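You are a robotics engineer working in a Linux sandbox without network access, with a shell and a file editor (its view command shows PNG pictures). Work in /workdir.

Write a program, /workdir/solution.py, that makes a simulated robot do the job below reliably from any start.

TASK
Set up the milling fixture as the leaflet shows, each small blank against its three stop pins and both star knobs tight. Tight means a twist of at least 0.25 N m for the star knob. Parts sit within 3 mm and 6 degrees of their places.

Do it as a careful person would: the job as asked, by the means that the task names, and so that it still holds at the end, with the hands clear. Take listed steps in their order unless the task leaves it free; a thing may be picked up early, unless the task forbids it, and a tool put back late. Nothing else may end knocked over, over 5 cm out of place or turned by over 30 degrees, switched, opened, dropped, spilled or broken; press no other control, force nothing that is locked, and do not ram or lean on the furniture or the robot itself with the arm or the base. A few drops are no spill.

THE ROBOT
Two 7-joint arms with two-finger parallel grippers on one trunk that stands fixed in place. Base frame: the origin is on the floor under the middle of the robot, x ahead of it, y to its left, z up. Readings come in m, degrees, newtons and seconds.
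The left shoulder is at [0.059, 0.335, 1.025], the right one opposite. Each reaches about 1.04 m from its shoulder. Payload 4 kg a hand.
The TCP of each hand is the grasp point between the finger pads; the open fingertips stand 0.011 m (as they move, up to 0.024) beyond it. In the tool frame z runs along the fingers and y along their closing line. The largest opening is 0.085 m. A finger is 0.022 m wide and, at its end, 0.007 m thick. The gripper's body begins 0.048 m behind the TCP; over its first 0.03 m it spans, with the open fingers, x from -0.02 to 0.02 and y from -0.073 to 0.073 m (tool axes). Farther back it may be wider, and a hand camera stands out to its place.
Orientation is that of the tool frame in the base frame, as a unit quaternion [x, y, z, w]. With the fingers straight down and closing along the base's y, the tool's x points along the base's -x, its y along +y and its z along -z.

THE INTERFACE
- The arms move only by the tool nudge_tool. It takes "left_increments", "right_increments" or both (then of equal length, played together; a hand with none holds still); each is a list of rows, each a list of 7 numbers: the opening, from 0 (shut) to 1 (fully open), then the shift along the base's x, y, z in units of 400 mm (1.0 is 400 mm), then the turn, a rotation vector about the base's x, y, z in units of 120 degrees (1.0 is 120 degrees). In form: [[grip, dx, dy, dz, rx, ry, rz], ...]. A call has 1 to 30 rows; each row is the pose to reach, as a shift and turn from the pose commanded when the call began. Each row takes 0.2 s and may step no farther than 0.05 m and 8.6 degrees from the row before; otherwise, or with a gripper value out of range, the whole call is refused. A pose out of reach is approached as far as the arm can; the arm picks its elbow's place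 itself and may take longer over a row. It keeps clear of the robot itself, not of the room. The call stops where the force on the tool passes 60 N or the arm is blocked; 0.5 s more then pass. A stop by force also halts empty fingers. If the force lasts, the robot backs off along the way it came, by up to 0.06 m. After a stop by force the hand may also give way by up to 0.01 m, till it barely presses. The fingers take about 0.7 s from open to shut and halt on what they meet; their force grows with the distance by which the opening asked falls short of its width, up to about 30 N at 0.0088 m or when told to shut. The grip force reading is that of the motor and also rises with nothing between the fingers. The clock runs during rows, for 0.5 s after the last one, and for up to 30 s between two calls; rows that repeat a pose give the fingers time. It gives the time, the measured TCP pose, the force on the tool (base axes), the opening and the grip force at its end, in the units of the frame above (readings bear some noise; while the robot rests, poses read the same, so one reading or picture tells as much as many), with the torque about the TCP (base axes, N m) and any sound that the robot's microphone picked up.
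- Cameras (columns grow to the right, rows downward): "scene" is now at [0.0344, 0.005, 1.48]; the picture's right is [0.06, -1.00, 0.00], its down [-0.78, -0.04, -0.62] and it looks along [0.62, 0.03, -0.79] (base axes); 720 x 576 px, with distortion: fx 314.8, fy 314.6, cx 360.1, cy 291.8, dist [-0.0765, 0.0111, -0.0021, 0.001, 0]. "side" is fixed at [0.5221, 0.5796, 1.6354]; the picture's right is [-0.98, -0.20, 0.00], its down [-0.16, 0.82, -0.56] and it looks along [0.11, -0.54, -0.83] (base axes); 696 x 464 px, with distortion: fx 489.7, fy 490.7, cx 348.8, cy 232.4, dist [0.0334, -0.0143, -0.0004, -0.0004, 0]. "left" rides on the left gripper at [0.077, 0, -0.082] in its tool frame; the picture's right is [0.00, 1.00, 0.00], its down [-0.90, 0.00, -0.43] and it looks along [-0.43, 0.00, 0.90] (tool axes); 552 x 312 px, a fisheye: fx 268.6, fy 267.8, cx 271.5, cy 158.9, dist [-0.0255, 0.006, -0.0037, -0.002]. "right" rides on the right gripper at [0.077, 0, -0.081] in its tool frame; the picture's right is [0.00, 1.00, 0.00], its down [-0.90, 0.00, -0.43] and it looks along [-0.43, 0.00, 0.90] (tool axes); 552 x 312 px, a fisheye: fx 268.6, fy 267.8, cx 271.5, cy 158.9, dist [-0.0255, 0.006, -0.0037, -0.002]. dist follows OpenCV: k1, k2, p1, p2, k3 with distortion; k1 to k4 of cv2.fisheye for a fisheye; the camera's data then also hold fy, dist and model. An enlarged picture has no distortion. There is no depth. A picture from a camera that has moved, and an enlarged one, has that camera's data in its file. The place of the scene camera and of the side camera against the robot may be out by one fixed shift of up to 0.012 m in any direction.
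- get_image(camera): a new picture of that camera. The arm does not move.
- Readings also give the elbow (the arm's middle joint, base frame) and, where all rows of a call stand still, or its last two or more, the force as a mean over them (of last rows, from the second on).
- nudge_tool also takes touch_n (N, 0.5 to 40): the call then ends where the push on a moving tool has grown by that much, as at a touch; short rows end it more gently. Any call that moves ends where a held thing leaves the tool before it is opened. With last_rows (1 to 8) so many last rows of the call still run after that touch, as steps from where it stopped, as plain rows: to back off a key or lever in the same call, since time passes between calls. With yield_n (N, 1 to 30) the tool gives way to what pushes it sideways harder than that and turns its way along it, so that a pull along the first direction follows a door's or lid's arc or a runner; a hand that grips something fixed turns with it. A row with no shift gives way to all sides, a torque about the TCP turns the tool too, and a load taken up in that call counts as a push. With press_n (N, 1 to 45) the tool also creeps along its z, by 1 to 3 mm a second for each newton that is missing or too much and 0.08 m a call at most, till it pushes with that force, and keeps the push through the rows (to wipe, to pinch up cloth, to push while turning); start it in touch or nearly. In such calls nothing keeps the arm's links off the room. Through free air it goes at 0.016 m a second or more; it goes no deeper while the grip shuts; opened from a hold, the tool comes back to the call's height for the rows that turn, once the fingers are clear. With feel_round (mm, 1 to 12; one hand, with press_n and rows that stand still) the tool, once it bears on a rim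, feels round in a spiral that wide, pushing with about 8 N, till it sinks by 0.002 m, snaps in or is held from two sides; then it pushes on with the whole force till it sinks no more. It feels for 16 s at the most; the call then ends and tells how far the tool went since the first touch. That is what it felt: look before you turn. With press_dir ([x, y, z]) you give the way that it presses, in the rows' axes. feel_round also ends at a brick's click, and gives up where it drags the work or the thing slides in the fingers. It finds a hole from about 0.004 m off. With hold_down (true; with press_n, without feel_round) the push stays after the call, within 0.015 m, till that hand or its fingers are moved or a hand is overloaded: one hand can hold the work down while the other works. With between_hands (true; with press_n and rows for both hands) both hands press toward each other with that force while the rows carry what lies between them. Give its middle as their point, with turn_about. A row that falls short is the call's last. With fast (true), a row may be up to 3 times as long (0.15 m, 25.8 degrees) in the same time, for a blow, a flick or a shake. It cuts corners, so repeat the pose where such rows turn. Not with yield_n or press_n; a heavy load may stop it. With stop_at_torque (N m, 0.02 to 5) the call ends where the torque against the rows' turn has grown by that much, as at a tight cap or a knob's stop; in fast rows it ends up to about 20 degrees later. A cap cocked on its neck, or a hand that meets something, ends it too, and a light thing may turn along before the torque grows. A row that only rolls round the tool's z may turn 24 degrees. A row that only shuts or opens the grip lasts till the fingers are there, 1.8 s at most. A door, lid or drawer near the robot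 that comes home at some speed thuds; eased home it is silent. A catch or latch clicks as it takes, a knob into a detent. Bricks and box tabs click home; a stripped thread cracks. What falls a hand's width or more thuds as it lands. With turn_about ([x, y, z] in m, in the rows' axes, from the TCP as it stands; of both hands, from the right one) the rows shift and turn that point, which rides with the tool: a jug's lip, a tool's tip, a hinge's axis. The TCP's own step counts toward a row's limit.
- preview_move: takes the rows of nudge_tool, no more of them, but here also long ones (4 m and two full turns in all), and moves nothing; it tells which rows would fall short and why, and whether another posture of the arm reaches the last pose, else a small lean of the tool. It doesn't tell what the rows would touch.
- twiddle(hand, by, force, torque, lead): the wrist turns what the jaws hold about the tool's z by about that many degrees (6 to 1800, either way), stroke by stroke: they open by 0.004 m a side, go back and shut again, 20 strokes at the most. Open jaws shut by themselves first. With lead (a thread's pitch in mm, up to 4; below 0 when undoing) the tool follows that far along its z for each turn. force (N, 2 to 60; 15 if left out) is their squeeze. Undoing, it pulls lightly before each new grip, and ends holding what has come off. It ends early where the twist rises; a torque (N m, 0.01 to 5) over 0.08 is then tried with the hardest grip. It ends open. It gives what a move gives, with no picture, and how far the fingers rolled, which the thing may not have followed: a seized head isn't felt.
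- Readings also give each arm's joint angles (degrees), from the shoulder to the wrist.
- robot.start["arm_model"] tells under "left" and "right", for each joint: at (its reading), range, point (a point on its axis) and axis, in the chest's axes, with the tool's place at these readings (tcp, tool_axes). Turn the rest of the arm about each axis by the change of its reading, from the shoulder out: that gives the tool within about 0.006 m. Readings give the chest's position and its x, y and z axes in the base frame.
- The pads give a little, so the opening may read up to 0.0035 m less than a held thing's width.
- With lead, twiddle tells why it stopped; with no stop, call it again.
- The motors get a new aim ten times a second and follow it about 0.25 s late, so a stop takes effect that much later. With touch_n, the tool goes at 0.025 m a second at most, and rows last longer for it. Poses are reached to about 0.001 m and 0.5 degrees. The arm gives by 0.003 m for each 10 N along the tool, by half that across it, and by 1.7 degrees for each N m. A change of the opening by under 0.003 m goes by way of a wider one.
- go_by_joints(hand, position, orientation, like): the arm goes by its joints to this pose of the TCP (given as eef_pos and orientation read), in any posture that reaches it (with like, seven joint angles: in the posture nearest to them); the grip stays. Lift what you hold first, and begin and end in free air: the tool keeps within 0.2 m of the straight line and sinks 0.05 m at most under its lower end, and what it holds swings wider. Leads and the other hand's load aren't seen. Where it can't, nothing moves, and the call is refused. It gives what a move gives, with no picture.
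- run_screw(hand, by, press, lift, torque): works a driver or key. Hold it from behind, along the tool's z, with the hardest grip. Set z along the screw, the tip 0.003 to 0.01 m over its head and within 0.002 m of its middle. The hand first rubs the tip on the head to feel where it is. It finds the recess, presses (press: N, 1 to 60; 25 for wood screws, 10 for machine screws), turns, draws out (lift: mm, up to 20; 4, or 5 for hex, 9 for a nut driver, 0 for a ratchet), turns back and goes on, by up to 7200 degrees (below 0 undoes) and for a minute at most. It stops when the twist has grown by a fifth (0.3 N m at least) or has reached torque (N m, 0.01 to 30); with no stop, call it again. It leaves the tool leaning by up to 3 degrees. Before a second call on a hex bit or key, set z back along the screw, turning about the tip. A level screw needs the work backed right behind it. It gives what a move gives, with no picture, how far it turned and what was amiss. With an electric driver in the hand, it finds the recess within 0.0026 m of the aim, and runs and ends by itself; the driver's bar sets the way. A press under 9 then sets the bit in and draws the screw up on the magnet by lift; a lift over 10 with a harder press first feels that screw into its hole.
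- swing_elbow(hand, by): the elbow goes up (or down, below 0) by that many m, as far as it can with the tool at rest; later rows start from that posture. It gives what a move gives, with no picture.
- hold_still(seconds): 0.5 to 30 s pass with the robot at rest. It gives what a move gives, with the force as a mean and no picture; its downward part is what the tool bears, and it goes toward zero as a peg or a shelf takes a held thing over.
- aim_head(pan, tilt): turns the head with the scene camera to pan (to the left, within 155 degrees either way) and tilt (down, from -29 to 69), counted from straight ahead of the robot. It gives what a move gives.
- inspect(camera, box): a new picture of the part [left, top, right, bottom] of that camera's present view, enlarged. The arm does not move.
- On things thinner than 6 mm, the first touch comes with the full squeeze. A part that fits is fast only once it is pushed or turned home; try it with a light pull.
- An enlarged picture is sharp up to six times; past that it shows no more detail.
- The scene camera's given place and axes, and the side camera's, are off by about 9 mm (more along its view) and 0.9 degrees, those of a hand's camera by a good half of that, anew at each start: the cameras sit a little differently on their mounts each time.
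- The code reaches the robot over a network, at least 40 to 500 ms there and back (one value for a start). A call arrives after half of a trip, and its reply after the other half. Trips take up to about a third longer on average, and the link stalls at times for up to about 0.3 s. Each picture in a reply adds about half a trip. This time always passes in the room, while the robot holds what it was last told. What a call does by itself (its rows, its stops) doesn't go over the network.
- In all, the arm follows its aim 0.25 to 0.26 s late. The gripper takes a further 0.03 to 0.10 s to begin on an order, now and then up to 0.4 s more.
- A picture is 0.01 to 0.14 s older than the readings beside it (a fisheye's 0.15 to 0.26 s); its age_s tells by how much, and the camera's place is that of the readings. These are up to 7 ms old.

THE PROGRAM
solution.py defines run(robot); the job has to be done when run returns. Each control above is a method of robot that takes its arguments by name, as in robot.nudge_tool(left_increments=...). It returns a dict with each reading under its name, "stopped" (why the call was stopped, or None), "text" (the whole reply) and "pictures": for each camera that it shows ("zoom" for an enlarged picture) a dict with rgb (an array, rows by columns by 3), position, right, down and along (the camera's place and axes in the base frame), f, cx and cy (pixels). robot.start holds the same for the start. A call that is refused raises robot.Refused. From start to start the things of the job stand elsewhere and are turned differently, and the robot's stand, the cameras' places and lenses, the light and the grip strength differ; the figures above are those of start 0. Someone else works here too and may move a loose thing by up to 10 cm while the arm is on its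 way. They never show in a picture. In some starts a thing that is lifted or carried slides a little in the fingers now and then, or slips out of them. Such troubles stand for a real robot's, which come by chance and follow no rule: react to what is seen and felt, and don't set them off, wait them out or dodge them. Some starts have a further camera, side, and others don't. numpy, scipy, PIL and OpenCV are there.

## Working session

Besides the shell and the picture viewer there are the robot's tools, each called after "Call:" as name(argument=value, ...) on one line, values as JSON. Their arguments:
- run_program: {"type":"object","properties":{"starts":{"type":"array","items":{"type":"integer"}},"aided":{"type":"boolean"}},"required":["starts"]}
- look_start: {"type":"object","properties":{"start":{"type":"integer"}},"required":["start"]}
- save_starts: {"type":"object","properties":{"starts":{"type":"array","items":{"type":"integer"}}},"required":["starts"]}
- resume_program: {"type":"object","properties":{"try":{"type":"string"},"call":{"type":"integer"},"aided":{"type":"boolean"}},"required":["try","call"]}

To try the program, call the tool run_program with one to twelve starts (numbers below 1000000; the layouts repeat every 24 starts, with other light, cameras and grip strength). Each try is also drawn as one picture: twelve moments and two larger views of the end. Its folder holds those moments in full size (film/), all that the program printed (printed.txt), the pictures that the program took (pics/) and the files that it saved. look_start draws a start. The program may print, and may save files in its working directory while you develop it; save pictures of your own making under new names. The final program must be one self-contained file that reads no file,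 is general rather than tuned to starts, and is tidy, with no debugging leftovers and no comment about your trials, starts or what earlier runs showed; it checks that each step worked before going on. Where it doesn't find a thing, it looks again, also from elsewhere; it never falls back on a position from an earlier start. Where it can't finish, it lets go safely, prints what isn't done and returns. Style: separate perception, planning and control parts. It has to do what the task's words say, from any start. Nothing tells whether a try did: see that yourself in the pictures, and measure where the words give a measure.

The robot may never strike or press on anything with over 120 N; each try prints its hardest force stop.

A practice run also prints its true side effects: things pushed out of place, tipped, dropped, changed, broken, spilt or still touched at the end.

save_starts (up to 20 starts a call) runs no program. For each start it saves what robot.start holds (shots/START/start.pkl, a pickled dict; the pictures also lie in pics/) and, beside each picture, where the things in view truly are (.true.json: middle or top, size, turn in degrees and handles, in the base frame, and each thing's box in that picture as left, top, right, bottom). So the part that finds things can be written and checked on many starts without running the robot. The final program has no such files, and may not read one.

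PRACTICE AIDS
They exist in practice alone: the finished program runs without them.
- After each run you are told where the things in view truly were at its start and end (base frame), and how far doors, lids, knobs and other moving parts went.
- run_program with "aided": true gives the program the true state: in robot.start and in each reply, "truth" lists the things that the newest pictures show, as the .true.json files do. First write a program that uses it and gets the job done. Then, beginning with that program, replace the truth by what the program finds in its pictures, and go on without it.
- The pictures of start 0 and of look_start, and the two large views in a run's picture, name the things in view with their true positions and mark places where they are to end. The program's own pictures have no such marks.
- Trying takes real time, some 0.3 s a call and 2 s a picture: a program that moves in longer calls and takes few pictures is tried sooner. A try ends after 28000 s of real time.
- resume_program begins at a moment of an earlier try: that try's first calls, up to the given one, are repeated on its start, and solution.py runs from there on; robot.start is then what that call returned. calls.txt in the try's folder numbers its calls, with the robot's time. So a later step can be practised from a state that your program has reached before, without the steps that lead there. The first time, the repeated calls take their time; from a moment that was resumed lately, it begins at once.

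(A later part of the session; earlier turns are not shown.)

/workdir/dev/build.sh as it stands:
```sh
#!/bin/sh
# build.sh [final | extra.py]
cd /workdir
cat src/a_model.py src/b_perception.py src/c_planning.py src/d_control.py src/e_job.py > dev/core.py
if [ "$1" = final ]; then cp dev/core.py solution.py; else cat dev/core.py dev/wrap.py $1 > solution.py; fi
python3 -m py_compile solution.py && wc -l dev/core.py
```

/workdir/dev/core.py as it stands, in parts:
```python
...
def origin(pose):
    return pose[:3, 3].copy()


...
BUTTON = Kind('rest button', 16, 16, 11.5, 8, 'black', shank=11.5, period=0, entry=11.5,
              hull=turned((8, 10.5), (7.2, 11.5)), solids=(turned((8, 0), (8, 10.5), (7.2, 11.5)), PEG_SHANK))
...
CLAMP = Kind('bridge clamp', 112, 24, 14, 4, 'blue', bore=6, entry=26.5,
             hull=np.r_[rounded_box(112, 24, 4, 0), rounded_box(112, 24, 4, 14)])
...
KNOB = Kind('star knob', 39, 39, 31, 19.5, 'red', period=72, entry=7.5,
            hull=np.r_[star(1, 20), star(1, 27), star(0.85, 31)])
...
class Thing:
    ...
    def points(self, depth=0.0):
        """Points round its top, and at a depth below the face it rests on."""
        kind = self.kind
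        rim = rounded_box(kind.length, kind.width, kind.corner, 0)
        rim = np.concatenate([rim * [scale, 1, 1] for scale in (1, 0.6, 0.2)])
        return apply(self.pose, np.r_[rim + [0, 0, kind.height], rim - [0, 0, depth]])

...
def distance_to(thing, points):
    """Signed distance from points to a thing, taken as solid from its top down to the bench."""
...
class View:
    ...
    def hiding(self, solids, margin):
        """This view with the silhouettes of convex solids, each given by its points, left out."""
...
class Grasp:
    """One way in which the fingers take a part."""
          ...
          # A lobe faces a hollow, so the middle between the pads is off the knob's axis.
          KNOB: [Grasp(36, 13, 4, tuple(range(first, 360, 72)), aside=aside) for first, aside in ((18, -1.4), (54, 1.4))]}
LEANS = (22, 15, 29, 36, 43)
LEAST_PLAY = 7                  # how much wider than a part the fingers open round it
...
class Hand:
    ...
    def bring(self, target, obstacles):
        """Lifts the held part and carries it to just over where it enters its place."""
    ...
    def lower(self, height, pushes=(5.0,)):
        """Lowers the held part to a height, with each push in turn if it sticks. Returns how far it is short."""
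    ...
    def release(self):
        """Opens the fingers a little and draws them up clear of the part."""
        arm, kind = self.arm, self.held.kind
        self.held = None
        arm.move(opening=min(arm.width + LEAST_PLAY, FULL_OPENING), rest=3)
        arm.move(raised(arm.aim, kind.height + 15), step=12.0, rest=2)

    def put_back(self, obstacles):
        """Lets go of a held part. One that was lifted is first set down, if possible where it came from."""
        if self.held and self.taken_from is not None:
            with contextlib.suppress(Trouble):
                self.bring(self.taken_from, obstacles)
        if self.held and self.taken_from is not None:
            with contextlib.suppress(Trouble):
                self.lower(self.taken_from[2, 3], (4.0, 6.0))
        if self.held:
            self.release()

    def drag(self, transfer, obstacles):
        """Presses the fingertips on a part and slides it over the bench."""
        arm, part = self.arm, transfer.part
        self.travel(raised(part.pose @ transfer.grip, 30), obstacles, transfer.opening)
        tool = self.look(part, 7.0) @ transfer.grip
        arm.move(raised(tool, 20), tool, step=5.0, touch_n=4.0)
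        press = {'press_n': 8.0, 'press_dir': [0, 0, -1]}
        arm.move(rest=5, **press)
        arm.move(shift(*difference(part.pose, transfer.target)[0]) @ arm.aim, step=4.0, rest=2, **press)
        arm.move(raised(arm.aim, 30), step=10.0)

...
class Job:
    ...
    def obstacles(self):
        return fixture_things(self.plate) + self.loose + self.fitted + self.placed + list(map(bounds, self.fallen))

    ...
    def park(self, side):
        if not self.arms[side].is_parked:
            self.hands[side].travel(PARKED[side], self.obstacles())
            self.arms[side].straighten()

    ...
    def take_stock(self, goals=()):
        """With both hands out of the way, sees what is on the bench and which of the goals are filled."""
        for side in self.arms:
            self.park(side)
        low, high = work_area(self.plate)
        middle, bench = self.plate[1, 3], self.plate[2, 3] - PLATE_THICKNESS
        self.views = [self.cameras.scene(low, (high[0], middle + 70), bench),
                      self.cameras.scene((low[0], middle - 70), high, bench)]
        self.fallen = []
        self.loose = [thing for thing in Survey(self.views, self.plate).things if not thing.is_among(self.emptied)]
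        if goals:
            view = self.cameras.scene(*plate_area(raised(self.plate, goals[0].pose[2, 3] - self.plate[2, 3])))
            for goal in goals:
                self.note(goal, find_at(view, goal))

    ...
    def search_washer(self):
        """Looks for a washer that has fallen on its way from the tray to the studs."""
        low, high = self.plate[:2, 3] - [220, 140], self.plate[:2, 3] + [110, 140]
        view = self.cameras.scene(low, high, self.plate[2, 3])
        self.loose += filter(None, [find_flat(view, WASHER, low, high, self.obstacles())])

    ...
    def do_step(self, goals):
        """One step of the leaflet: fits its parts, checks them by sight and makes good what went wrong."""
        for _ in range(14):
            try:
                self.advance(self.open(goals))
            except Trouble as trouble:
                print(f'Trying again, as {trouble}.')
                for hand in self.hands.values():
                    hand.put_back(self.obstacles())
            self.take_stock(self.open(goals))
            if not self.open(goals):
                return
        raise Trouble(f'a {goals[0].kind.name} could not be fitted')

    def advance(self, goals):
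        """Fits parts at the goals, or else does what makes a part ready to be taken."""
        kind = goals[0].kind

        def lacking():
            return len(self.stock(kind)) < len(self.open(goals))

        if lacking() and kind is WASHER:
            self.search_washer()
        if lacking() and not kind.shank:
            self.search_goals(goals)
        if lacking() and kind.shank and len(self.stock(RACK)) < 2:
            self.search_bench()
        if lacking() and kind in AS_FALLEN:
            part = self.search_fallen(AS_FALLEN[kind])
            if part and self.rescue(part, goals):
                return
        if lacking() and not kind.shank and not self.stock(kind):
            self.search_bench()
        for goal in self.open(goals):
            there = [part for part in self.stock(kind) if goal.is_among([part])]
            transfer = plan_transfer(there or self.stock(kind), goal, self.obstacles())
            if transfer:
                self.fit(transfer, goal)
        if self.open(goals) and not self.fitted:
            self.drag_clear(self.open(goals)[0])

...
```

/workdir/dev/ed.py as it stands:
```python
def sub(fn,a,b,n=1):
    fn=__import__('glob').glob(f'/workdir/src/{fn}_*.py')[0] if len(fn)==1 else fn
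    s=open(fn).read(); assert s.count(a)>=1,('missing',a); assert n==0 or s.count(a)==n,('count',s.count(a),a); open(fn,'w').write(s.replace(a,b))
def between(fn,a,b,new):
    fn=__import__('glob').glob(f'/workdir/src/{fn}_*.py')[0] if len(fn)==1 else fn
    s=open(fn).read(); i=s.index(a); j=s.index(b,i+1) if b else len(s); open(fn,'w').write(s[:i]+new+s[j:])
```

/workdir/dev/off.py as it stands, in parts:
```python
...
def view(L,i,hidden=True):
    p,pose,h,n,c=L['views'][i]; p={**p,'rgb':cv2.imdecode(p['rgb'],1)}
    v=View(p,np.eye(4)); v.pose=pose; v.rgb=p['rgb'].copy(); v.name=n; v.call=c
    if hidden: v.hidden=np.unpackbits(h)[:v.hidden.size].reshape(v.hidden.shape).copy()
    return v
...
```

```bash
cd /workdir; sed -n 331,700p src/b_perception.py
```

```text
        distance = distance_to(Thing(kind, turn(z=angle)), cells)
        inside, border = distance < -1.5, (distance > 1.5) & (distance < 7)
        kernel = np.float32(inside / inside.sum() - 0.7 * border / border.sum())
        scores.append(cv2.filter2D(mask.astype(np.float32), -1, kernel, borderType=cv2.BORDER_CONSTANT))
    best, score = np.argmax(scores, axis=0), np.max(scores, axis=0)
    poses = []
    while len(poses) < count and score.max() > 0.45:
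        row, column = np.unravel_index(score.argmax(), score.shape)
        poses.append(shift(*plan.place((column, row)), plan.z - kind.height) @ turn(z=angles[best[row, column]]))
        score[plan.covered_by(Thing(kind, poses[-1]), 0.4 * kind.width)] = 0
    return poses


def best_view(views, point):
    """The picture that has this point nearest to its middle."""
    return min(views, key=lambda view: np.abs(view.project(point) / view.hidden.shape[::-1] - 0.5).max()
               + (not view.shows(view.project(point))))


def peg_in(view, hole):
    """The peg that seems to stand in a hole, or None."""
    ground = np.median(view.colours_at(apply(hole, circle(16, 0, 16))), axis=0)
    for kind, cue, least in ((PIN, 'yellow', 0.35), (BUTTON, 'black', 0.55)):
        foot, top, above = (np.median(contrast(view.colours_at(apply(hole, circle(3, z, 12))), ground, cue))
                            for z in (3, kind.height - 1, kind.height + 0.72 * kind.width))
        if min(foot, top) > least and above < 0.82 * top:
            return Thing(kind, hole)
    return None


def find_at(view, goal):
    """The part that stands at or near its goal, or None."""
    if goal.kind.shank:
        peg = peg_in(view, goal.pose)
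        return peg if peg and peg.kind is goal.kind else None
    for reach in (3.0, 10.0, 20.0):
        pose, support = locate(view, goal, reach)
        if support > 0.55:
            return Thing(goal.kind, pose)
    return None


class Survey:
    """What stands on the bench round the fixture, from pictures taken from afar."""

    def __init__(self, views, plate):
        self.plate = plate
        self.bench = plate[2, 3] - PLATE_THICKNESS
        self.low, self.high = work_area(plate)
        self.things = []
        fixture = [np.r_[rounded_box(160, 240, 8, 0), rounded_box(160, 240, 8, -4)],
                   np.r_[rounded_box(104, 112, 8, 0), rounded_box(104, 112, 8, 46), rounded_box(104, 40, 19, 90)]]
        self.views = [view.hiding([apply(plate, solid) for solid in fixture], 1) for view in views]
        for hole in holes_in(self.find(RACK, 2)):
            self.things += filter(None, [peg_in(best_view(self.views, origin(hole)), hole)])
        self.find(KNOB, 2)
        self.find(CLAMP, 2)
        self.find(BLANK, 2, accept=self.is_plain)
        for tray in self.find(TRAY, 1):
            self.find_washers(tray)
        self.find_backdrop()

    def find(self, kind, count, accept=lambda thing: True):
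        plan = ColourPlan(self.views, self.low, self.high, self.bench + kind.height)
        mask = plan.masks[kind.colour]
        for thing in self.things:
            mask &= ~plan.covered_by(thing, 2.0)
        found = []
        for pose in match_rectangles(plan, mask, kind, count + 2):
            pose, support = locate(best_view(self.views, origin(pose)), Thing(kind, pose), 14.0)
            if support > 0.55 and accept(Thing(kind, pose)):
                found.append((support, Thing(kind, pose)))
        kept = []
        for _, thing in sorted(found, key=lambda entry: -entry[0]):
            if len(kept) < count and all(distance_to(other, origin(thing.pose)) > 0 for other in kept):
                kept.append(thing)
        self.things += kept
        return kept

    def is_plain(self, thing):
        """Tells a blank from the washer tray, which has much the same outline."""
        x, y = np.meshgrid(np.arange(-42.0, 43, 2), np.arange(-14.0, 15, 2))
        top = apply(thing.pose, np.stack([x, y, np.full_like(x, thing.kind.height)], axis=-1))
        light = best_view(self.views, origin(thing.pose)).colours_at(top).mean(-1)
        detail = cv2.GaussianBlur(light, (0, 0), 0.6) - cv2.GaussianBlur(light, (0, 0), 2.5)
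        return np.percentile(np.abs(detail), 75) < 0.018

    def find_washers(self, tray):
        """Washers hardly show from afar, so each rib is taken to bear one until a hand has looked."""
        for slot in TRAY_SLOTS:
            self.things += [Thing(RIB, tray.pose @ shift(*slot)), Thing(WASHER, tray.pose @ shift(*slot, RIB.height))]

    def find_backdrop(self):
        """Large things behind the fixture, such as the leaflet's stand, as a row of tall obstacles."""
        plan = ColourPlan(self.views, (self.plate[0, 3] + 100, self.low[1]), self.high, self.bench)
        mask = plan.seen & ~plan.masks['bench']
        for thing in self.things:
            mask &= ~plan.covered_by(thing, 1.6 * thing.kind.height)
        blobs = [blob for blob in plan.blobs(mask, 10) if len(blob) * plan.pitch ** 2 > 6000]
        for blob, y in itertools.product(blobs, np.arange(self.low[1], self.high[1], 40)):
            strip = blob[np.abs(blob[:, 1] - y) <= 20]
            if len(strip):
                low, high = strip.min(axis=0), strip.max(axis=0) + [50, 0, 0]
                kind = Kind('backdrop', *(high - low)[:2] + 2, 120, 1)
                self.things.append(Thing(kind, shift(*(low + high) / 2)))


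def work_area(plate):
    """The low and high corner of the stretch of bench where the parts are looked for."""
    return plate[:2, 3] - [270, 470], plate[:2, 3] + [330, 470]


# ---- Parts that have fallen ------------------------------------------------------------------------------

def unexplained(view, kind, things, margin):
    """The view without the known things that could be taken for this kind of part."""
    return view.hiding([thing.points() for thing in things
                        if thing.kind.colour in (kind.colour, 'red') or (thing.kind is CLAMP and kind is BUTTON)], margin)


def spot_fallen(view, kind, plate, things):
    """Rough places of the patches of a part's colour that no known thing explains, the likeliest first."""
    radius, area = kind.length / 2, 1.1 * kind.width * (kind.height + kind.shank)
    plan = ColourPlan([unexplained(view, kind, things, 2)], *work_area(plate),
                      plate[2, 3] - PLATE_THICKNESS + radius, 1.0)
    floors = [thing for thing in things if thing.kind.length > 50]
    camera, spots = origin(view.pose), []
    for blob in sorted(plan.blobs(plan.masks[kind.colour], 5), key=lambda blob: abs(np.log(len(blob) / area))):
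        ray = camera + np.linspace(0.7, 1, 400)[:, None] * (blob.mean(axis=0) - camera)
        gaps = np.array([distance_to(floor, ray - [0, 0, radius + 0.5]) for floor in floors])
        met = np.argmax(gaps.min(axis=0) < 0)
        if 0.11 < len(blob) / area < 3.3 and floors[gaps[:, met].argmin()].kind.name != 'backdrop':
            spots.append(ray[met])
    return spots


def colour_masks(views, kind, point):
    """For each view, the pixels of the part that lies near a point."""
    cues, scales = [], [view.pixels_per_mm(point) for view in views]
    for view, scale in zip(views, scales):
        cue = cv2.GaussianBlur(view.log_rgb, (0, 0), 1.5) @ np.float32(MASK_CUES[kind.colour])
        away = np.linalg.norm(np.indices(cue.shape)[::-1].transpose(1, 2, 0) - view.project(point), axis=-1)
        near = (away / scale < np.hypot(kind.height + kind.shank, kind.width) / 2 + 13) & (view.hidden == 0)
        cues.append(np.where(near, cue, -np.inf))
    peaks = [np.sort(cue, axis=None)[-int(0.15 * (kind.width * scale) ** 2):][0] for cue, scale in zip(cues, scales)]
    masks = []
    for cue, peak, scale in zip(cues, peaks, scales):
        mask = np.uint8(cue > max(peak, np.median(peaks)) - 0.6)
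        for operation, size in ((cv2.MORPH_CLOSE, 1.5), (cv2.MORPH_OPEN, 3.5), (cv2.MORPH_CLOSE, 4.0)):
            disc = cv2.getStructuringElement(cv2.MORPH_ELLIPSE, (int(size * scale) | 1,) * 2)
            mask = cv2.morphologyEx(mask, operation, disc)
        contours = cv2.findContours(mask, cv2.RETR_EXTERNAL, cv2.CHAIN_APPROX_SIMPLE)[0]
        areas = list(map(cv2.contourArea, contours))
        large = [contour for contour, area in zip(contours, areas) if area > 0.3 * max(areas)]
        masks.append(cv2.drawContours(np.zeros_like(mask), large, -1, 1, cv2.FILLED) > 0)
    return masks


def locate_fallen(views, kind, point, things):
    """A part that lies in any way near a point, from close views, and the share of its area that misfits."""
    views = [unexplained(view, kind, things, 4) for view in views]
    masks = colour_masks(views, kind, point)
    centres = [(view, np.argwhere(mask).mean(axis=0)[::-1]) for view, mask in zip(views, masks) if mask.any()]
    if len(centres) < 2:
        return None, np.inf
    point = least_squares(lambda trial: np.ravel([view.project(trial) - seen for view, seen in centres]), point).x
    level, near = point[2] + kind.length / 2, [thing for thing in things if distance_to(thing, point) < 45]
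    views = [view.hiding([thing.points().clip([-np.inf, -np.inf, level]) for thing in things if thing.top > level], 2)
             for view in views]
    rim = max((hole[2, 3] for hole in holes_in(things) if np.linalg.norm(hole[:2, 3] - point[:2]) < 8), default=0)

    def pose_of(values):
        return (shift(*point + values[:3]) @ turn(z=5 * values[3]) @ turn(y=5 * values[4])
                @ shift(z=0.37 * kind.shank - kind.height / 2))

    def misfit(values):
        head, *shank = (apply(pose_of(values), solid) for solid in kind.solids)
        wrong = 0.0
        for view, mask in zip(views, masks):
            drawn = np.zeros(mask.shape, np.uint8)
            for solid in [head] + [points.clip([-np.inf, -np.inf, rim]) for points in shank]:
                cv2.fillConvexPoly(drawn, cv2.convexHull(np.int32(8 * view.project(solid))), 1, shift=3)
            wrong += np.count_nonzero((drawn != mask) & (view.hidden == 0))
        return wrong / sum(map(np.count_nonzero, masks)) + 0.04 * max(0.0, -0.5 - clearance(head, near, 0.0))

    def refined(start):
        return minimize(misfit, start, method='Nelder-Mead',
                        options={'initial_simplex': start + 2 * np.eye(6, 5), 'xatol': 0.05, 'fatol': 0.001}).x

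    starts = [np.array([0, 0, 0, yaw, pitch]) / 5 for pitch in range(0, 181, 30)
              for yaw in range(0, 360, 20 if pitch % 180 else 360)]
    best = min(map(refined, sorted(starts, key=misfit)[:5] + [starts[0], starts[-1]]), key=misfit)
    best = min(best, refined(best + np.array([0, 0, 0, 0, 180]) / 5), key=misfit)
    return settled(Thing(kind, pose_of(best)), things), misfit(best)


def settled(part, things):
    """The part exactly upright, level or upside down and on its floor, if it was measured nearly so."""
    axis, middle = part.pose[:3, 2], [0, 0, part.kind.height / 2]
    angle = tilt(part.pose)
    if abs(wrap(angle, 90)) < min(10, 300 / part.kind.height):
        angle -= wrap(angle, 90)
    yaw = np.degrees(np.arctan2(axis[1], axis[0]))
    pose = shift(*apply(part.pose, middle)) @ turn(z=yaw) @ turn(y=angle) @ inverse(shift(*middle))
    gap = Thing(part.kind, pose).surface()[:, 2].min() - floor_under(apply(pose, middle), things)
    return Thing(part.kind, raised(pose, -gap) if abs(gap) < 2.5 else pose)


def find_flat(view, kind, low, high, things):
    """A part that lies flat on anything within a rectangle and is not among the things, or None."""
    view = view.hiding([thing.points() for thing in things if thing.kind is kind], 2)
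    best, most = None, 0.6
    for x, y in itertools.product(np.arange(low[0], high[0], 16), np.arange(low[1], high[1], 16)):
        pose, support = locate(view, Thing(kind, shift(x, y, floor_under([x, y], things))), 10.0)
        if support > most and abs(floor_under(origin(pose), things) - pose[2, 3]) < 1:
            best, most = Thing(kind, pose), support
    return best
```

```bash
cd /workdir; cat runs/*/printed.txt | grep "Trying again" | sort | uniq -c | sort -rn | head -30; cd dev; python3 - <<'E'
from ed import *
sub('e','''                for hand in self.hands.values():
                    hand.put_back(self.obstacles())
''','''                self.empty_hands()
''')
sub('e','''    def advance(self, goals):''','''    def empty_hands(self):
        for hand in self.hands.values():
            if hand.held and hand.taken_from is not None:
                self.emptied = [part for part in self.emptied if distance_to(part, origin(hand.taken_from)) > 0]
                hand.put_back(self.obstacles())
            if hand.held:
                hand.release()

    def advance(self, goals):''')
between('d','    def put_back(self','    def drag(self','''    def put_back(self, obstacles):
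        """Sets the held part down, if possible where it came from."""
        with contextlib.suppress(Trouble):
            self.bring(self.taken_from, obstacles)
        if self.held:
            with contextlib.suppress(Trouble):
                self.lower(self.taken_from[2, 3], (4.0, 6.0))

''')
sub('e','''        """Looks for a washer that has fallen on its way from the tray to the studs."""
        low, high = self.plate[:2, 3] - [220, 140], self.plate[:2, 3] + [110, 140]''','''        """Looks for a washer that lies flat round the tray or on the way from there to the studs."""
        low, high = self.plate[:2, 3] - [260, 165], self.plate[:2, 3] + [110, 165]''')
E
./build.sh; awk 'length>120 {print FILENAME": "FNR": "length}' ../src/*.py
```

```text
     31 Trying again, as a rest button slipped out of the fingers.
     24 Trying again, as no small blank lies where it can be taken.
     23 Trying again, as no stop pin lies where it can be taken.
     15 Trying again, as no rest button lies where it can be taken.
     15 Trying again, as a stop pin slipped out of the fingers.
     12 Trying again, as the thick washer is not where it should be.
     12 Trying again, as the right hand was stopped on its way.
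     12 Trying again, as the left hand was stopped on its way.
     12 Trying again, as no thick washer lies where it can be taken.
     11 Trying again, as the small blank did not come down on its buttons.
      8 Trying again, as the small blank is not where it should be.
      6 Trying again, as a small blank slipped out of the fingers.
      4 Trying again, as the small blank does not lie snug against its pins.
      3 Trying again, as a thick washer slipped out of the fingers.
      3 Trying again, as a bridge clamp slipped out of the fingers.
      2 Trying again, as the star knob does not bear squarely on its stud.
      2 Trying again, as the rest button did not go home.
      1 Trying again, as the star knob is not where it should be.
      1 Trying again, as the fingers missed the stop pin.
      1 Trying again, as the fingers missed the rest button.
      1 Trying again, as the bridge clamp is not where it should be.
      1 Trying again, as a star knob slipped out of the fingers.
1846 dev/core.py
../src/b_perception.py: 448: 122
../src/c_planning.py: 130: 122
```

```bash
cd /workdir/dev; python3 - <<'E'
from ed import *
sub('e','''        for side in self.arms:
            self.park(side)
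        low, high''','''        for side in self.arms:
            with contextlib.suppress(Trouble):
                self.park(side)
        low, high''')
sub('b','''    return view.hiding([thing.points() for thing in things
                        if thing.kind.colour in (kind.colour, 'red') or (thing.kind is CLAMP and kind is BUTTON)], margin)''',
'''    alike = ('black', 'red', 'blue') if kind.colour == 'black' else (kind.colour, 'red')
    return view.hiding([thing.points() for thing in things if thing.kind.colour in alike], margin)''')
sub('c','''          KNOB: [Grasp(36, 13, 4, tuple(range(first, 360, 72)), aside=aside) for first, aside in ((18, -1.4), (54, 1.4))]}''',
'''          KNOB: [Grasp(36, 13, 4, tuple(range(first, 360, 72)), aside=aside)
                 for first, aside in ((18, -1.4), (54, 1.4))]}''')
E
./build.sh; python3 -m pyflakes core.py 2>&1 | head
```

```text
1848 dev/core.py
python3.13: No module named pyflakes
```

Call:
run_program(starts=[72,73,74,75,76,77,78,79,80,81,82,83], aided=true)

```text
start 72: the program ran to its end; ended at 1253 s after 588 calls; force stops 0; side effects: none; picture: runs/029_start72/film.png
truly, at the start (base frame, m): rest button middle [0.57, 0.342, 0.759], turned -76.0 degrees; rest button middle [0.581, 0.297, 0.759], turned -76.0 degrees; rest button middle [0.592, 0.253, 0.759], turned -76.0 degrees; rest button middle [0.614, 0.353, 0.759], turned -76.0 degrees; rest button middle [0.625, 0.308, 0.759], turned -76.0 degrees; rest button middle [0.636, 0.264, 0.759], turned -76.0 degrees; stop pin middle [0.548, -0.147, 0.767], turned -81.0 degrees; stop pin middle [0.555, -0.193, 0.767], turned -81.0 degrees; stop pin middle [0.563, -0.238, 0.767], turned -81.0 degrees; stop pin middle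 [0.594, -0.14, 0.767], turned -81.0 degrees; stop pin middle [0.601, -0.185, 0.767], turned -81.0 degrees; stop pin middle [0.608, -0.231, 0.767], turned -81.0 degrees; small blank middle [0.802, 0.229, 0.75], turned -87.0 degrees; bridge clamp middle [0.843, 0.314, 0.747], turned 28.0 degrees; thick washer middle [0.569, 0.07, 0.754], turned -105.0 degrees; small blank middle [0.742, -0.128, 0.75], turned -92.0 degrees
truly, at the end (base frame, m): rest button middle [0.723, -0.014, 0.764], turned -60.0 degrees; rest button middle [0.755, 0.08, 0.764], turned -106.0 degrees; rest button middle [0.689, 0.08, 0.764], turned -75.0 degrees; rest button middle [0.689, 0.0, 0.765], turned -60.0 degrees; rest button middle [0.755, 0.0, 0.764], turned -60.0 degrees; rest button middle [0.723, 0.094, 0.764], turned -105.0 degrees; stop pin middle [0.781, -0.004, 0.773], turned -41.0 degrees; stop pin middle [0.689, -0.032, 0.773], turned -30.0 degrees; stop pin middle [0.689, 0.112, 0.773], turned -45.0 degrees; stop pin middle [0.759, 0.113, 0.773], turned -31.0 degrees; stop pin middle [0.759, -0.032, 0.773], turned -75.0 degrees; stop pin middle [0.781, 0.084, 0.773], turned -45.0 degrees; small blank middle [0.725, 0.084, 0.786], turned -90.0 degrees; bridge clamp middle [0.756, 0.039, 0.803], turned -90.0 degrees; thick washer middle [0.757, 0.04, 0.812], turned 180.0 degrees; small blank middle [0.725, -0.004, 0.786], turned -90.0 degrees
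Trying again, as the small blank does not lie snug against its pins.
The fixture is set up.
real 959s cpu 44s

start 73: the program ran to its end; ended at 1180 s after 566 calls; force stops 0; side effects: none; picture: runs/029_start73/film.png
truly, at the start (base frame, m): rest button middle [0.583, 0.357, 0.759], turned -94.0 degrees; rest button middle [0.579, 0.311, 0.759], turned -94.0 degrees; rest button middle [0.576, 0.265, 0.759], turned -94.0 degrees; rest button middle [0.629, 0.353, 0.759], turned -94.0 degrees; rest button middle [0.625, 0.308, 0.759], turned -94.0 degrees; rest button middle [0.622, 0.262, 0.759], turned -94.0 degrees; stop pin middle [0.562, -0.176, 0.767], turned -80.0 degrees; stop pin middle [0.57, -0.221, 0.767], turned -80.0 degrees; stop pin middle [0.578, -0.267, 0.767], turned -80.0 degrees; stop pin middle [0.607, -0.168, 0.767], turned -80.0 degrees; stop pin middle [0.615, -0.213, 0.767], turned -80.0 degrees; stop pin middle [0.624, -0.259, 0.767], turned -80.0 degrees; small blank middle [0.726, 0.21, 0.75], turned -88.0 degrees; bridge clamp middle [0.753, 0.302, 0.747], turned 25.0 degrees; thick washer middle [0.568, 0.083, 0.754], turned -102.0 degrees; small blank middle [0.73, -0.174, 0.75], turned -96.0 degrees
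truly, at the end (base frame, m): rest button middle [0.689, 0.08, 0.764], turned -105.0 degrees; rest button middle [0.723, -0.014, 0.764], turned -75.0 degrees; rest button middle [0.755, 0.08, 0.764], turned -120.0 degrees; rest button middle [0.723, 0.094, 0.764], turned -120.0 degrees; rest button middle [0.755, 0.0, 0.764], turned -75.0 degrees; rest button middle [0.689, 0.0, 0.765], turned -75.0 degrees; stop pin middle [0.689, -0.032, 0.773], turned -31.0 degrees; stop pin middle [0.782, -0.004, 0.773], turned -58.0 degrees; stop pin middle [0.759, -0.032, 0.773], turned -77.0 degrees; stop pin middle [0.759, 0.113, 0.773], turned -43.0 degrees; stop pin middle [0.781, 0.084, 0.773], turned -45.0 degrees; stop pin middle [0.689, 0.112, 0.773], turned -44.0 degrees; small blank middle [0.725, 0.085, 0.786], turned -90.0 degrees; bridge clamp middle [0.756, 0.04, 0.803], turned -90.0 degrees; thick washer middle [0.757, 0.04, 0.812], turned 175.0 degrees; small blank middle [0.726, -0.004, 0.786], turned -90.0 degrees
The fixture is set up.
real 922s cpu 39s

start 74: the program ran to its end; ended at 1237 s after 635 calls; force stops 0; side effects: none; picture: runs/029_start74/film.png
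truly, at the start (base frame, m): rest button middle [0.577, 0.335, 0.759], turned -82.0 degrees; rest button middle [0.583, 0.29, 0.759], turned -82.0 degrees; rest button middle [0.59, 0.244, 0.759], turned -82.0 degrees; rest button middle [0.622, 0.342, 0.759], turned -82.0 degrees; rest button middle [0.629, 0.296, 0.759], turned -82.0 degrees; rest button middle [0.635, 0.251, 0.759], turned -82.0 degrees; stop pin middle [0.564, -0.178, 0.767], turned -76.0 degrees; stop pin middle [0.575, -0.223, 0.767], turned -76.0 degrees; stop pin middle [0.586, -0.268, 0.767], turned -76.0 degrees; stop pin middle [0.608, -0.167, 0.767], turned -76.0 degrees; stop pin middle [0.62, -0.212, 0.767], turned -76.0 degrees; stop pin middle [0.631, -0.256, 0.767], turned -76.0 degrees; small blank middle [0.772, 0.183, 0.75], turned -91.0 degrees; bridge clamp middle [0.766, 0.341, 0.747], turned 30.0 degrees; thick washer middle [0.553, 0.047, 0.754], turned -92.0 degrees; small blank middle [0.773, -0.157, 0.75], turned -105.0 degrees
truly, at the end (base frame, m): rest button middle [0.723, 0.094, 0.765], turned -106.0 degrees; rest button middle [0.723, -0.014, 0.765], turned -61.0 degrees; rest button middle [0.755, 0.0, 0.764], turned -119.0 degrees; rest button middle [0.689, 0.08, 0.765], turned -90.0 degrees; rest button middle [0.755, 0.08, 0.765], turned -105.0 degrees; rest button middle [0.689, 0.0, 0.765], turned -61.0 degrees; stop pin middle [0.782, -0.004, 0.773], turned -59.0 degrees; stop pin middle [0.689, 0.112, 0.773], turned -45.0 degrees; stop pin middle [0.689, -0.032, 0.773], turned -21.0 degrees; stop pin middle [0.759, 0.112, 0.773], turned -35.0 degrees; stop pin middle [0.782, 0.084, 0.773], turned -72.0 degrees; stop pin middle [0.759, -0.032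, 0.773], turned -75.0 degrees; small blank middle [0.726, -0.004, 0.786], turned -90.0 degrees; bridge clamp middle [0.756, 0.039, 0.803], turned -90.0 degrees; thick washer middle [0.757, 0.039, 0.821], turned -180.0 degrees; small blank middle [0.726, 0.084, 0.786], turned -90.0 degrees
Trying again, as a stop pin slipped out of the fingers.
Trying again, as the small blank does not lie snug against its pins.
Trying again, as the thick washer is not where it should be.
Trying again, as the thick washer is not where it should be.
Trying again, as the thick washer is not where it should be.
Trying again, as the thick washer is not where it should be.
Trying again, as the thick washer is not where it should be.
Trying again, as the thick washer is not where it should be.
Trying again, as the thick washer is not where it should be.
Trying again, as the thick washer is not where it should be.
Trying again, as the thick washer is not where it should be.
Trying again, as the thick washer is not where it should be.
Trying again, as the thick washer is not where it should be.
Trying again, as the thick washer is not where it should be.
Trying again, as the thick washer is not where it should be.
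Stopped, as a thick washer could not be fitted. Not fitted: 1 x thick washer, 2 x star knob
real 1207s cpu 252s

start 75: the program ran to its end; ended at 1303 s after 538 calls; force stops 0; side effects: none; picture: runs/029_start75/film.png
truly, at the start (base frame, m): rest button middle [0.572, 0.35, 0.759], turned -78.0 degrees; rest button middle [0.581, 0.305, 0.759], turned -78.0 degrees; rest button middle [0.591, 0.26, 0.759], turned -78.0 degrees; rest button middle [0.617, 0.359, 0.759], turned -78.0 degrees; rest button middle [0.627, 0.314, 0.759], turned -78.0 degrees; rest button middle [0.636, 0.269, 0.759], turned -78.0 degrees; stop pin middle [0.545, -0.161, 0.767], turned -86.0 degrees; stop pin middle [0.549, -0.206, 0.767], turned -86.0 degrees; stop pin middle [0.552, -0.252, 0.767], turned -86.0 degrees; stop pin middle [0.591, -0.157, 0.767], turned -86.0 degrees; stop pin middle [0.594, -0.203, 0.767], turned -86.0 degrees; stop pin middle [0.598, -0.249, 0.767], turned -86.0 degrees; small blank middle [0.773, 0.219, 0.75], turned -108.0 degrees; bridge clamp middle [0.796, 0.354, 0.747], turned -11.0 degrees; thick washer middle [0.609, 0.07, 0.754], turned -97.0 degrees; small blank middle [0.798, -0.132, 0.75], turned -99.0 degrees
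truly, at the end (base frame, m): rest button middle [0.723, 0.094, 0.764], turned -106.0 degrees; rest button middle [0.755, 0.0, 0.764], turned -60.0 degrees; rest button middle [0.755, 0.08, 0.764], turned -106.0 degrees; rest button middle [0.689, 0.08, 0.764], turned -90.0 degrees; rest button middle [0.723, -0.014, 0.764], turned -60.0 degrees; rest button middle [0.689, 0.0, 0.764], turned -61.0 degrees; stop pin middle [0.781, 0.084, 0.773], turned -59.0 degrees; stop pin middle [0.689, 0.112, 0.773], turned -59.0 degrees; stop pin middle [0.689, -0.033, 0.773], turned -31.0 degrees; stop pin middle [0.759, 0.112, 0.773], turned -60.0 degrees; stop pin middle [0.759, -0.033, 0.773], turned -90.0 degrees; stop pin middle [0.781, -0.004, 0.773], turned -59.0 degrees; small blank middle [0.726, 0.084, 0.786], turned -90.0 degrees; bridge clamp middle [0.757, 0.041, 0.803], turned -90.0 degrees; thick washer middle [0.757, 0.04, 0.812], turned 180.0 degrees; small blank middle [0.725, -0.005, 0.786], turned -90.0 degrees
The fixture is set up.
real 1013s cpu 39s

start 76: the program ran to its end; ended at 1204 s after 527 calls; force stops 0; side effects: none; picture: runs/029_start76/film.png
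truly, at the start (base frame, m): rest button middle [0.583, 0.341, 0.759], turned -105.0 degrees; rest button middle [0.571, 0.297, 0.759], turned -105.0 degrees; rest button middle [0.559, 0.253, 0.759], turned -105.0 degrees; rest button middle [0.628, 0.329, 0.759], turned -105.0 degrees; rest button middle [0.616, 0.285, 0.759], turned -105.0 degrees; rest button middle [0.603, 0.241, 0.759], turned -105.0 degrees; stop pin middle [0.561, -0.156, 0.767], turned -93.0 degrees; stop pin middle [0.558, -0.202, 0.767], turned -93.0 degrees; stop pin middle [0.556, -0.248, 0.767], turned -93.0 degrees; stop pin middle [0.607, -0.158, 0.767], turned -93.0 degrees; stop pin middle [0.604, -0.204, 0.767], turned -93.0 degrees; stop pin middle [0.602, -0.25, 0.767], turned -93.0 degrees; small blank middle [0.738, 0.227, 0.75], turned -111.0 degrees; bridge clamp middle [0.822, 0.307, 0.747], turned 13.0 degrees; thick washer middle [0.546, 0.075, 0.754], turned -92.0 degrees; small blank middle [0.772, -0.156, 0.75], turned -100.0 degrees
truly, at the end (base frame, m): rest button middle [0.689, 0.0, 0.764], turned -89.0 degrees; rest button middle [0.755, 0.08, 0.764], turned -133.0 degrees; rest button middle [0.689, 0.08, 0.764], turned -105.0 degrees; rest button middle [0.723, -0.014, 0.764], turned -90.0 degrees; rest button middle [0.723, 0.094, 0.764], turned -134.0 degrees; rest button middle [0.755, 0.0, 0.764], turned -135.0 degrees; stop pin middle [0.759, 0.113, 0.773], turned -61.0 degrees; stop pin middle [0.689, -0.032, 0.773], turned -44.0 degrees; stop pin middle [0.689, 0.112, 0.773], turned -59.0 degrees; stop pin middle [0.781, -0.004, 0.773], turned -61.0 degrees; stop pin middle [0.781, 0.084, 0.773], turned -59.0 degrees; stop pin middle [0.759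, -0.032, 0.773], turned -89.0 degrees; small blank middle [0.725, 0.085, 0.786], turned -90.0 degrees; bridge clamp middle [0.757, 0.041, 0.803], turned -89.0 degrees; thick washer middle [0.757, 0.041, 0.812], turned -180.0 degrees; small blank middle [0.725, -0.004, 0.786], turned -90.0 degrees
The fixture is set up.
real 892s cpu 39s

start 77: the program ran to its end; ended at 1311 s after 660 calls; force stops 0; side effects: none; picture: runs/029_start77/film.png
truly, at the start (base frame, m): rest button middle [0.583, 0.333, 0.759], turned -103.0 degrees; rest button middle [0.573, 0.288, 0.759], turned -103.0 degrees; rest button middle [0.563, 0.244, 0.759], turned -103.0 degrees; rest button middle [0.628, 0.323, 0.759], turned -103.0 degrees; rest button middle [0.618, 0.278, 0.759], turned -103.0 degrees; rest button middle [0.608, 0.234, 0.759], turned -103.0 degrees; stop pin middle [0.643, -0.128, 0.767], turned -92.0 degrees; stop pin middle [0.642, -0.174, 0.767], turned -92.0 degrees; stop pin middle [0.64, -0.22, 0.767], turned -92.0 degrees; stop pin middle [0.689, -0.13, 0.767], turned -92.0 degrees; stop pin middle [0.688, -0.176, 0.767], turned -92.0 degrees; stop pin middle [0.686, -0.222, 0.767], turned -92.0 degrees; small blank middle [0.862, 0.225, 0.75], turned -119.0 degrees; bridge clamp middle [0.721, 0.282, 0.747], turned 35.0 degrees; thick washer middle [0.57, 0.054, 0.754], turned -69.0 degrees; small blank middle [0.859, -0.148, 0.75], turned -118.0 degrees
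truly, at the end (base frame, m): rest button middle [0.723, -0.014, 0.764], turned -90.0 degrees; rest button middle [0.689, 0.08, 0.764], turned -104.0 degrees; rest button middle [0.755, 0.0, 0.764], turned -136.0 degrees; rest button middle [0.689, 0.0, 0.765], turned -90.0 degrees; rest button middle [0.755, 0.08, 0.764], turned -121.0 degrees; rest button middle [0.723, 0.094, 0.764], turned 177.0 degrees; stop pin middle [0.781, 0.084, 0.773], turned -58.0 degrees; stop pin middle [0.759, -0.032, 0.773], turned -89.0 degrees; stop pin middle [0.782, -0.004, 0.773], turned -79.0 degrees; stop pin middle [0.759, 0.113, 0.773], turned -46.0 degrees; stop pin middle [0.689, 0.112, 0.773], turned -57.0 degrees; stop pin middle [0.689, -0.032, 0.773], turned -43.0 degrees; small blank middle [0.726, 0.085, 0.786], turned -90.0 degrees; bridge clamp middle [0.756, 0.04, 0.803], turned -89.0 degrees; thick washer middle [0.757, 0.04, 0.812], turned -166.0 degrees; small blank middle [0.726, -0.004, 0.786], turned -90.0 degrees
Trying again, as a rest button slipped out of the fingers.
Trying again, as the small blank does not lie snug against its pins.
The fixture is set up.
real 1102s cpu 60s

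start 78: the program ran to its end; ended at 1234 s after 572 calls; force stops 0; side effects: none; picture: runs/029_start78/film.png
truly, at the start (base frame, m): rest button middle [0.611, 0.323, 0.759], turned -101.0 degrees; rest button middle [0.602, 0.278, 0.759], turned -101.0 degrees; rest button middle [0.593, 0.233, 0.759], turned -101.0 degrees; rest button middle [0.656, 0.314, 0.759], turned -101.0 degrees; rest button middle [0.647, 0.269, 0.759], turned -101.0 degrees; rest button middle [0.639, 0.224, 0.759], turned -101.0 degrees; stop pin middle [0.54, -0.139, 0.767], turned -88.0 degrees; stop pin middle [0.542, -0.185, 0.767], turned -88.0 degrees; stop pin middle [0.543, -0.231, 0.767], turned -88.0 degrees; stop pin middle [0.586, -0.138, 0.767], turned -88.0 degrees; stop pin middle [0.587, -0.184, 0.767], turned -88.0 degrees; stop pin middle [0.589, -0.23, 0.767], turned -88.0 degrees; small blank middle [0.794, 0.184, 0.75], turned -98.0 degrees; bridge clamp middle [0.853, 0.286, 0.747], turned 32.0 degrees; thick washer middle [0.585, 0.047, 0.754], turned -104.0 degrees; small blank middle [0.702, -0.149, 0.75], turned -110.0 degrees
truly, at the end (base frame, m): rest button middle [0.723, 0.094, 0.764], turned -132.0 degrees; rest button middle [0.755, 0.08, 0.764], turned -120.0 degrees; rest button middle [0.723, -0.014, 0.764], turned -135.0 degrees; rest button middle [0.689, 0.08, 0.765], turned -120.0 degrees; rest button middle [0.689, 0.0, 0.765], turned -75.0 degrees; rest button middle [0.755, 0.0, 0.764], turned -135.0 degrees; stop pin middle [0.782, 0.084, 0.773], turned -63.0 degrees; stop pin middle [0.781, -0.004, 0.773], turned -75.0 degrees; stop pin middle [0.759, -0.032, 0.773], turned -89.0 degrees; stop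 pin middle [0.759, 0.113, 0.773], turned -44.0 degrees; stop pin middle [0.689, 0.112, 0.773], turned -60.0 degrees; stop pin middle [0.689, -0.032, 0.773], turned -45.0 degrees; small blank middle [0.726, -0.004, 0.786], turned -90.0 degrees; bridge clamp middle [0.757, 0.04, 0.803], turned -90.0 degrees; thick washer middle [0.757, 0.04, 0.812], turned -180.0 degrees; small blank middle [0.726, 0.085, 0.786], turned -90.0 degrees
The fixture is set up.
real 949s cpu 48s

start 79: the program ran to its end; ended at 1146 s after 525 calls; force stops 0; side effects: none; picture: runs/029_start79/film.png
truly, at the start (base frame, m): rest button middle [0.642, 0.379, 0.759], turned -93.0 degrees; rest button middle [0.639, 0.333, 0.759], turned -93.0 degrees; rest button middle [0.637, 0.288, 0.759], turned -93.0 degrees; rest button middle [0.688, 0.377, 0.759], turned -93.0 degrees; rest button middle [0.685, 0.331, 0.759], turned -93.0 degrees; rest button middle [0.683, 0.285, 0.759], turned -93.0 degrees; stop pin middle [0.581, -0.16, 0.767], turned -99.0 degrees; stop pin middle [0.574, -0.205, 0.767], turned -99.0 degrees; stop pin middle [0.566, -0.251, 0.767], turned -99.0 degrees; stop pin middle [0.626, -0.167, 0.767], turned -99.0 degrees; stop pin middle [0.619, -0.213, 0.767], turned -99.0 degrees; stop pin middle [0.612, -0.258, 0.767], turned -99.0 degrees; small blank middle [0.888, 0.214, 0.75], turned -126.0 degrees; bridge clamp middle [0.855, 0.343, 0.747], turned -14.0 degrees; thick washer middle [0.595, 0.059, 0.754], turned -121.0 degrees; small blank middle [0.719, -0.162, 0.75], turned -87.0 degrees
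truly, at the end (base frame, m): rest button middle [0.689, 0.08, 0.764], turned -119.0 degrees; rest button middle [0.755, 0.08, 0.764], turned -120.0 degrees; rest button middle [0.723, -0.014, 0.764], turned -75.0 degrees; rest button middle [0.723, 0.094, 0.764], turned -120.0 degrees; rest button middle [0.689, 0.0, 0.765], turned -75.0 degrees; rest button middle [0.755, 0.0, 0.764], turned -75.0 degrees; stop pin middle [0.759, 0.113, 0.773], turned -76.0 degrees; stop pin middle [0.689, -0.033, 0.773], turned -59.0 degrees; stop pin middle [0.689, 0.112, 0.773], turned -59.0 degrees; stop pin middle [0.782, -0.004, 0.773], turned -76.0 degrees; stop pin middle [0.759, -0.032, 0.773], turned -89.0 degrees; stop pin middle [0.782, 0.084, 0.773], turned -59.0 degrees; small blank middle [0.726, -0.004, 0.786], turned -90.0 degrees; bridge clamp middle [0.756, 0.04, 0.803], turned -90.0 degrees; thick washer middle [0.693, 0.04, 0.812], turned -180.0 degrees; small blank middle [0.726, 0.085, 0.786], turned -90.0 degrees
The fixture is set up.
real 874s cpu 38s

start 80: the program ran to its end; ended at 1227 s after 624 calls; force stops 0; side effects: none; picture: runs/029_start80/film.png
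truly, at the start (base frame, m): rest button middle [0.592, 0.301, 0.759], turned -74.0 degrees; rest button middle [0.605, 0.256, 0.759], turned -74.0 degrees; rest button middle [0.618, 0.212, 0.759], turned -74.0 degrees; rest button middle [0.637, 0.313, 0.759], turned -74.0 degrees; rest button middle [0.649, 0.269, 0.759], turned -74.0 degrees; rest button middle [0.662, 0.225, 0.759], turned -74.0 degrees; stop pin middle [0.565, -0.168, 0.767], turned -74.0 degrees; stop pin middle [0.578, -0.212, 0.767], turned -74.0 degrees; stop pin middle [0.591, -0.256, 0.767], turned -74.0 degrees; stop pin middle [0.609, -0.155, 0.767], turned -74.0 degrees; stop pin middle [0.622, -0.199, 0.767], turned -74.0 degrees; stop pin middle [0.636, -0.243, 0.767], turned -74.0 degrees; small blank middle [0.762, 0.237, 0.75], turned -92.0 degrees; bridge clamp middle [0.76, 0.34, 0.747], turned -31.0 degrees; thick washer middle [0.57, 0.044, 0.754], turned -90.0 degrees; small blank middle [0.787, -0.151, 0.75], turned -110.0 degrees
truly, at the end (base frame, m): rest button middle [0.755, 0.08, 0.764], turned -106.0 degrees; rest button middle [0.723, 0.094, 0.764], turned -89.0 degrees; rest button middle [0.755, 0.0, 0.764], turned -105.0 degrees; rest button middle [0.689, 0.0, 0.764], turned -61.0 degrees; rest button middle [0.689, 0.08, 0.764], turned -74.0 degrees; rest button middle [0.723, -0.014, 0.764], turned -105.0 degrees; stop pin middle [0.759, 0.112, 0.773], turned -34.0 degrees; stop pin middle [0.782, -0.004, 0.773], turned -58.0 degrees; stop pin middle [0.759, -0.032, 0.773], turned -61.0 degrees; stop pin middle [0.781, 0.084, 0.773], turned -56.0 degrees; stop pin middle [0.689, 0.112, 0.773], turned -79.0 degrees; stop pin middle [0.689, -0.032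, 0.773], turned -15.0 degrees; small blank middle [0.725, 0.084, 0.786], turned -90.0 degrees; bridge clamp middle [0.757, 0.04, 0.803], turned -89.0 degrees; thick washer middle [0.757, 0.04, 0.812], turned -180.0 degrees; small blank middle [0.726, -0.004, 0.786], turned -90.0 degrees
Trying again, as the small blank does not lie snug against its pins.
Trying again, as the small blank does not lie snug against its pins.
The fixture is set up.
real 983s cpu 50s

start 81: the program ran to its end; ended at 1298 s after 565 calls; force stops 0; side effects: none; picture: runs/029_start81/film.png
truly, at the start (base frame, m): rest button middle [0.554, 0.316, 0.759], turned -86.0 degrees; rest button middle [0.557, 0.27, 0.759], turned -86.0 degrees; rest button middle [0.56, 0.224, 0.759], turned -86.0 degrees; rest button middle [0.6, 0.319, 0.759], turned -86.0 degrees; rest button middle [0.603, 0.273, 0.759], turned -86.0 degrees; rest button middle [0.606, 0.228, 0.759], turned -86.0 degrees; stop pin middle [0.602, -0.202, 0.767], turned -66.0 degrees; stop pin middle [0.62, -0.244, 0.767], turned -66.0 degrees; stop pin middle [0.639, -0.287, 0.767], turned -66.0 degrees; stop pin middle [0.644, -0.184, 0.767], turned -66.0 degrees; stop pin middle [0.663, -0.226, 0.767], turned -66.0 degrees; stop pin middle [0.681, -0.268, 0.767], turned -66.0 degrees; small blank middle [0.754, 0.222, 0.75], turned -115.0 degrees; bridge clamp middle [0.715, 0.347, 0.747], turned 2.0 degrees; thick washer middle [0.609, 0.057, 0.754], turned -81.0 degrees; small blank middle [0.842, -0.167, 0.75], turned -98.0 degrees
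truly, at the end (base frame, m): rest button middle [0.689, 0.08, 0.764], turned -104.0 degrees; rest button middle [0.689, 0.0, 0.764], turned -60.0 degrees; rest button middle [0.755, 0.0, 0.764], turned -119.0 degrees; rest button middle [0.723, 0.094, 0.764], turned -120.0 degrees; rest button middle [0.755, 0.08, 0.764], turned -106.0 degrees; rest button middle [0.723, -0.014, 0.764], turned -119.0 degrees; stop pin middle [0.689, -0.032, 0.773], turned -16.0 degrees; stop pin middle [0.781, 0.084, 0.773], turned -31.0 degrees; stop pin middle [0.759, -0.032, 0.773], turned -61.0 degrees; stop pin middle [0.759, 0.113, 0.773], turned -29.0 degrees; stop pin middle [0.689, 0.112, 0.773], turned -30.0 degrees; stop pin middle [0.781, -0.004, 0.773], turned -46.0 degrees; small blank middle [0.725, 0.085, 0.786], turned -90.0 degrees; bridge clamp middle [0.758, 0.041, 0.803], turned -90.0 degrees; thick washer middle [0.757, 0.04, 0.812], turned 179.0 degrees; small blank middle [0.725, -0.004, 0.786], turned -90.0 degrees
The fixture is set up.
real 951s cpu 39s

start 82: the program ran to its end; ended at 854 s after 497 calls; force stops 0; side effects: none; picture: runs/029_start82/film.png
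truly, at the start (base frame, m): rest button middle [0.598, 0.349, 0.759], turned -115.0 degrees; rest button middle [0.578, 0.307, 0.759], turned -115.0 degrees; rest button middle [0.558, 0.266, 0.759], turned -115.0 degrees; rest button middle [0.639, 0.329, 0.759], turned -115.0 degrees; rest button middle [0.62, 0.287, 0.759], turned -115.0 degrees; rest button middle [0.6, 0.246, 0.759], turned -115.0 degrees; stop pin middle [0.577, -0.188, 0.767], turned -82.0 degrees; stop pin middle [0.583, -0.233, 0.767], turned -82.0 degrees; stop pin middle [0.589, -0.279, 0.767], turned -82.0 degrees; stop pin middle [0.622, -0.182, 0.767], turned -82.0 degrees; stop pin middle [0.629, -0.227, 0.767], turned -82.0 degrees; stop pin middle [0.635, -0.273, 0.767], turned -82.0 degrees; small blank middle [0.778, 0.249, 0.75], turned -100.0 degrees; bridge clamp middle [0.791, 0.354, 0.747], turned 24.0 degrees; thick washer middle [0.619, 0.056, 0.754], turned -88.0 degrees; small blank middle [0.766, -0.124, 0.75], turned -119.0 degrees
truly, at the end (base frame, m): rest button middle [0.598, 0.349, 0.759], turned -115.0 degrees; rest button middle [0.578, 0.307, 0.759], turned -115.0 degrees; rest button middle [0.558, 0.266, 0.759], turned -115.0 degrees; rest button middle [0.639, 0.329, 0.759], turned -115.0 degrees; rest button middle [0.62, 0.287, 0.759], turned -115.0 degrees; rest button middle [0.6, 0.246, 0.759], turned -115.0 degrees; stop pin middle [0.577, -0.188, 0.767], turned -82.0 degrees; stop pin middle [0.583, -0.233, 0.767], turned -82.0 degrees; stop pin middle [0.589, -0.279, 0.767], turned -82.0 degrees; stop pin middle [0.622, -0.182, 0.767], turned -82.0 degrees; stop pin middle [0.629, -0.227, 0.767], turned -82.0 degrees; stop pin middle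 [0.635, -0.273, 0.767], turned -82.0 degrees; small blank middle [0.778, 0.249, 0.75], turned -100.0 degrees; bridge clamp middle [0.791, 0.354, 0.747], turned 24.0 degrees; thick washer middle [0.619, 0.056, 0.754], turned -88.0 degrees; small blank middle [0.766, -0.124, 0.75], turned -119.0 degrees
Stopped, as a rest button could not be fitted. Not fitted: 6 x rest button, 6 x stop pin, 2 x small blank, 2 x bridge clamp, 2 x thick washer, 2 x star knob
real 795s cpu 140s

start 83: the program ran to its end; ended at 1205 s after 607 calls; force stops 0; side effects: none; picture: runs/029_start83/film.png
truly, at the start (base frame, m): rest button middle [0.556, 0.334, 0.759], turned -81.0 degrees; rest button middle [0.562, 0.288, 0.759], turned -81.0 degrees; rest button middle [0.569, 0.243, 0.759], turned -81.0 degrees; rest button middle [0.601, 0.34, 0.759], turned -81.0 degrees; rest button middle [0.608, 0.295, 0.759], turned -81.0 degrees; rest button middle [0.615, 0.249, 0.759], turned -81.0 degrees; stop pin middle [0.597, -0.183, 0.767], turned -63.0 degrees; stop pin middle [0.618, -0.224, 0.767], turned -63.0 degrees; stop pin middle [0.639, -0.265, 0.767], turned -63.0 degrees; stop pin middle [0.638, -0.162, 0.767], turned -63.0 degrees; stop pin middle [0.659, -0.203, 0.767], turned -63.0 degrees; stop pin middle [0.68, -0.244, 0.767], turned -63.0 degrees; small blank middle [0.729, 0.21, 0.75], turned -95.0 degrees; bridge clamp middle [0.725, 0.294, 0.747], turned 3.0 degrees; thick washer middle [0.543, 0.074, 0.754], turned -91.0 degrees; small blank middle [0.825, -0.162, 0.75], turned -90.0 degrees
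truly, at the end (base frame, m): rest button middle [0.723, 0.094, 0.764], turned -105.0 degrees; rest button middle [0.723, -0.014, 0.764], turned -60.0 degrees; rest button middle [0.755, 0.0, 0.764], turned -118.0 degrees; rest button middle [0.689, 0.08, 0.765], turned -92.0 degrees; rest button middle [0.755, 0.08, 0.764], turned -105.0 degrees; rest button middle [0.689, 0.0, 0.765], turned -62.0 degrees; stop pin middle [0.781, -0.004, 0.773], turned -46.0 degrees; stop pin middle [0.689, 0.112, 0.773], turned -33.0 degrees; stop pin middle [0.689, -0.033, 0.773], turned -15.0 degrees; stop pin middle [0.759, 0.112, 0.773], turned -31.0 degrees; stop pin middle [0.781, 0.084, 0.773], turned -33.0 degrees; stop pin middle [0.759, -0.033, 0.773], turned -60.0 degrees; small blank middle [0.725, 0.084, 0.786], turned -90.0 degrees; bridge clamp middle [0.757, 0.041, 0.803], turned -90.0 degrees; thick washer middle [0.757, 0.041, 0.812], turned -179.0 degrees; small blank middle [0.726, -0.005, 0.786], turned -90.0 degrees
Trying again, as a stop pin slipped out of the fingers.
The fixture is set up.
real 1016s cpu 48s
```

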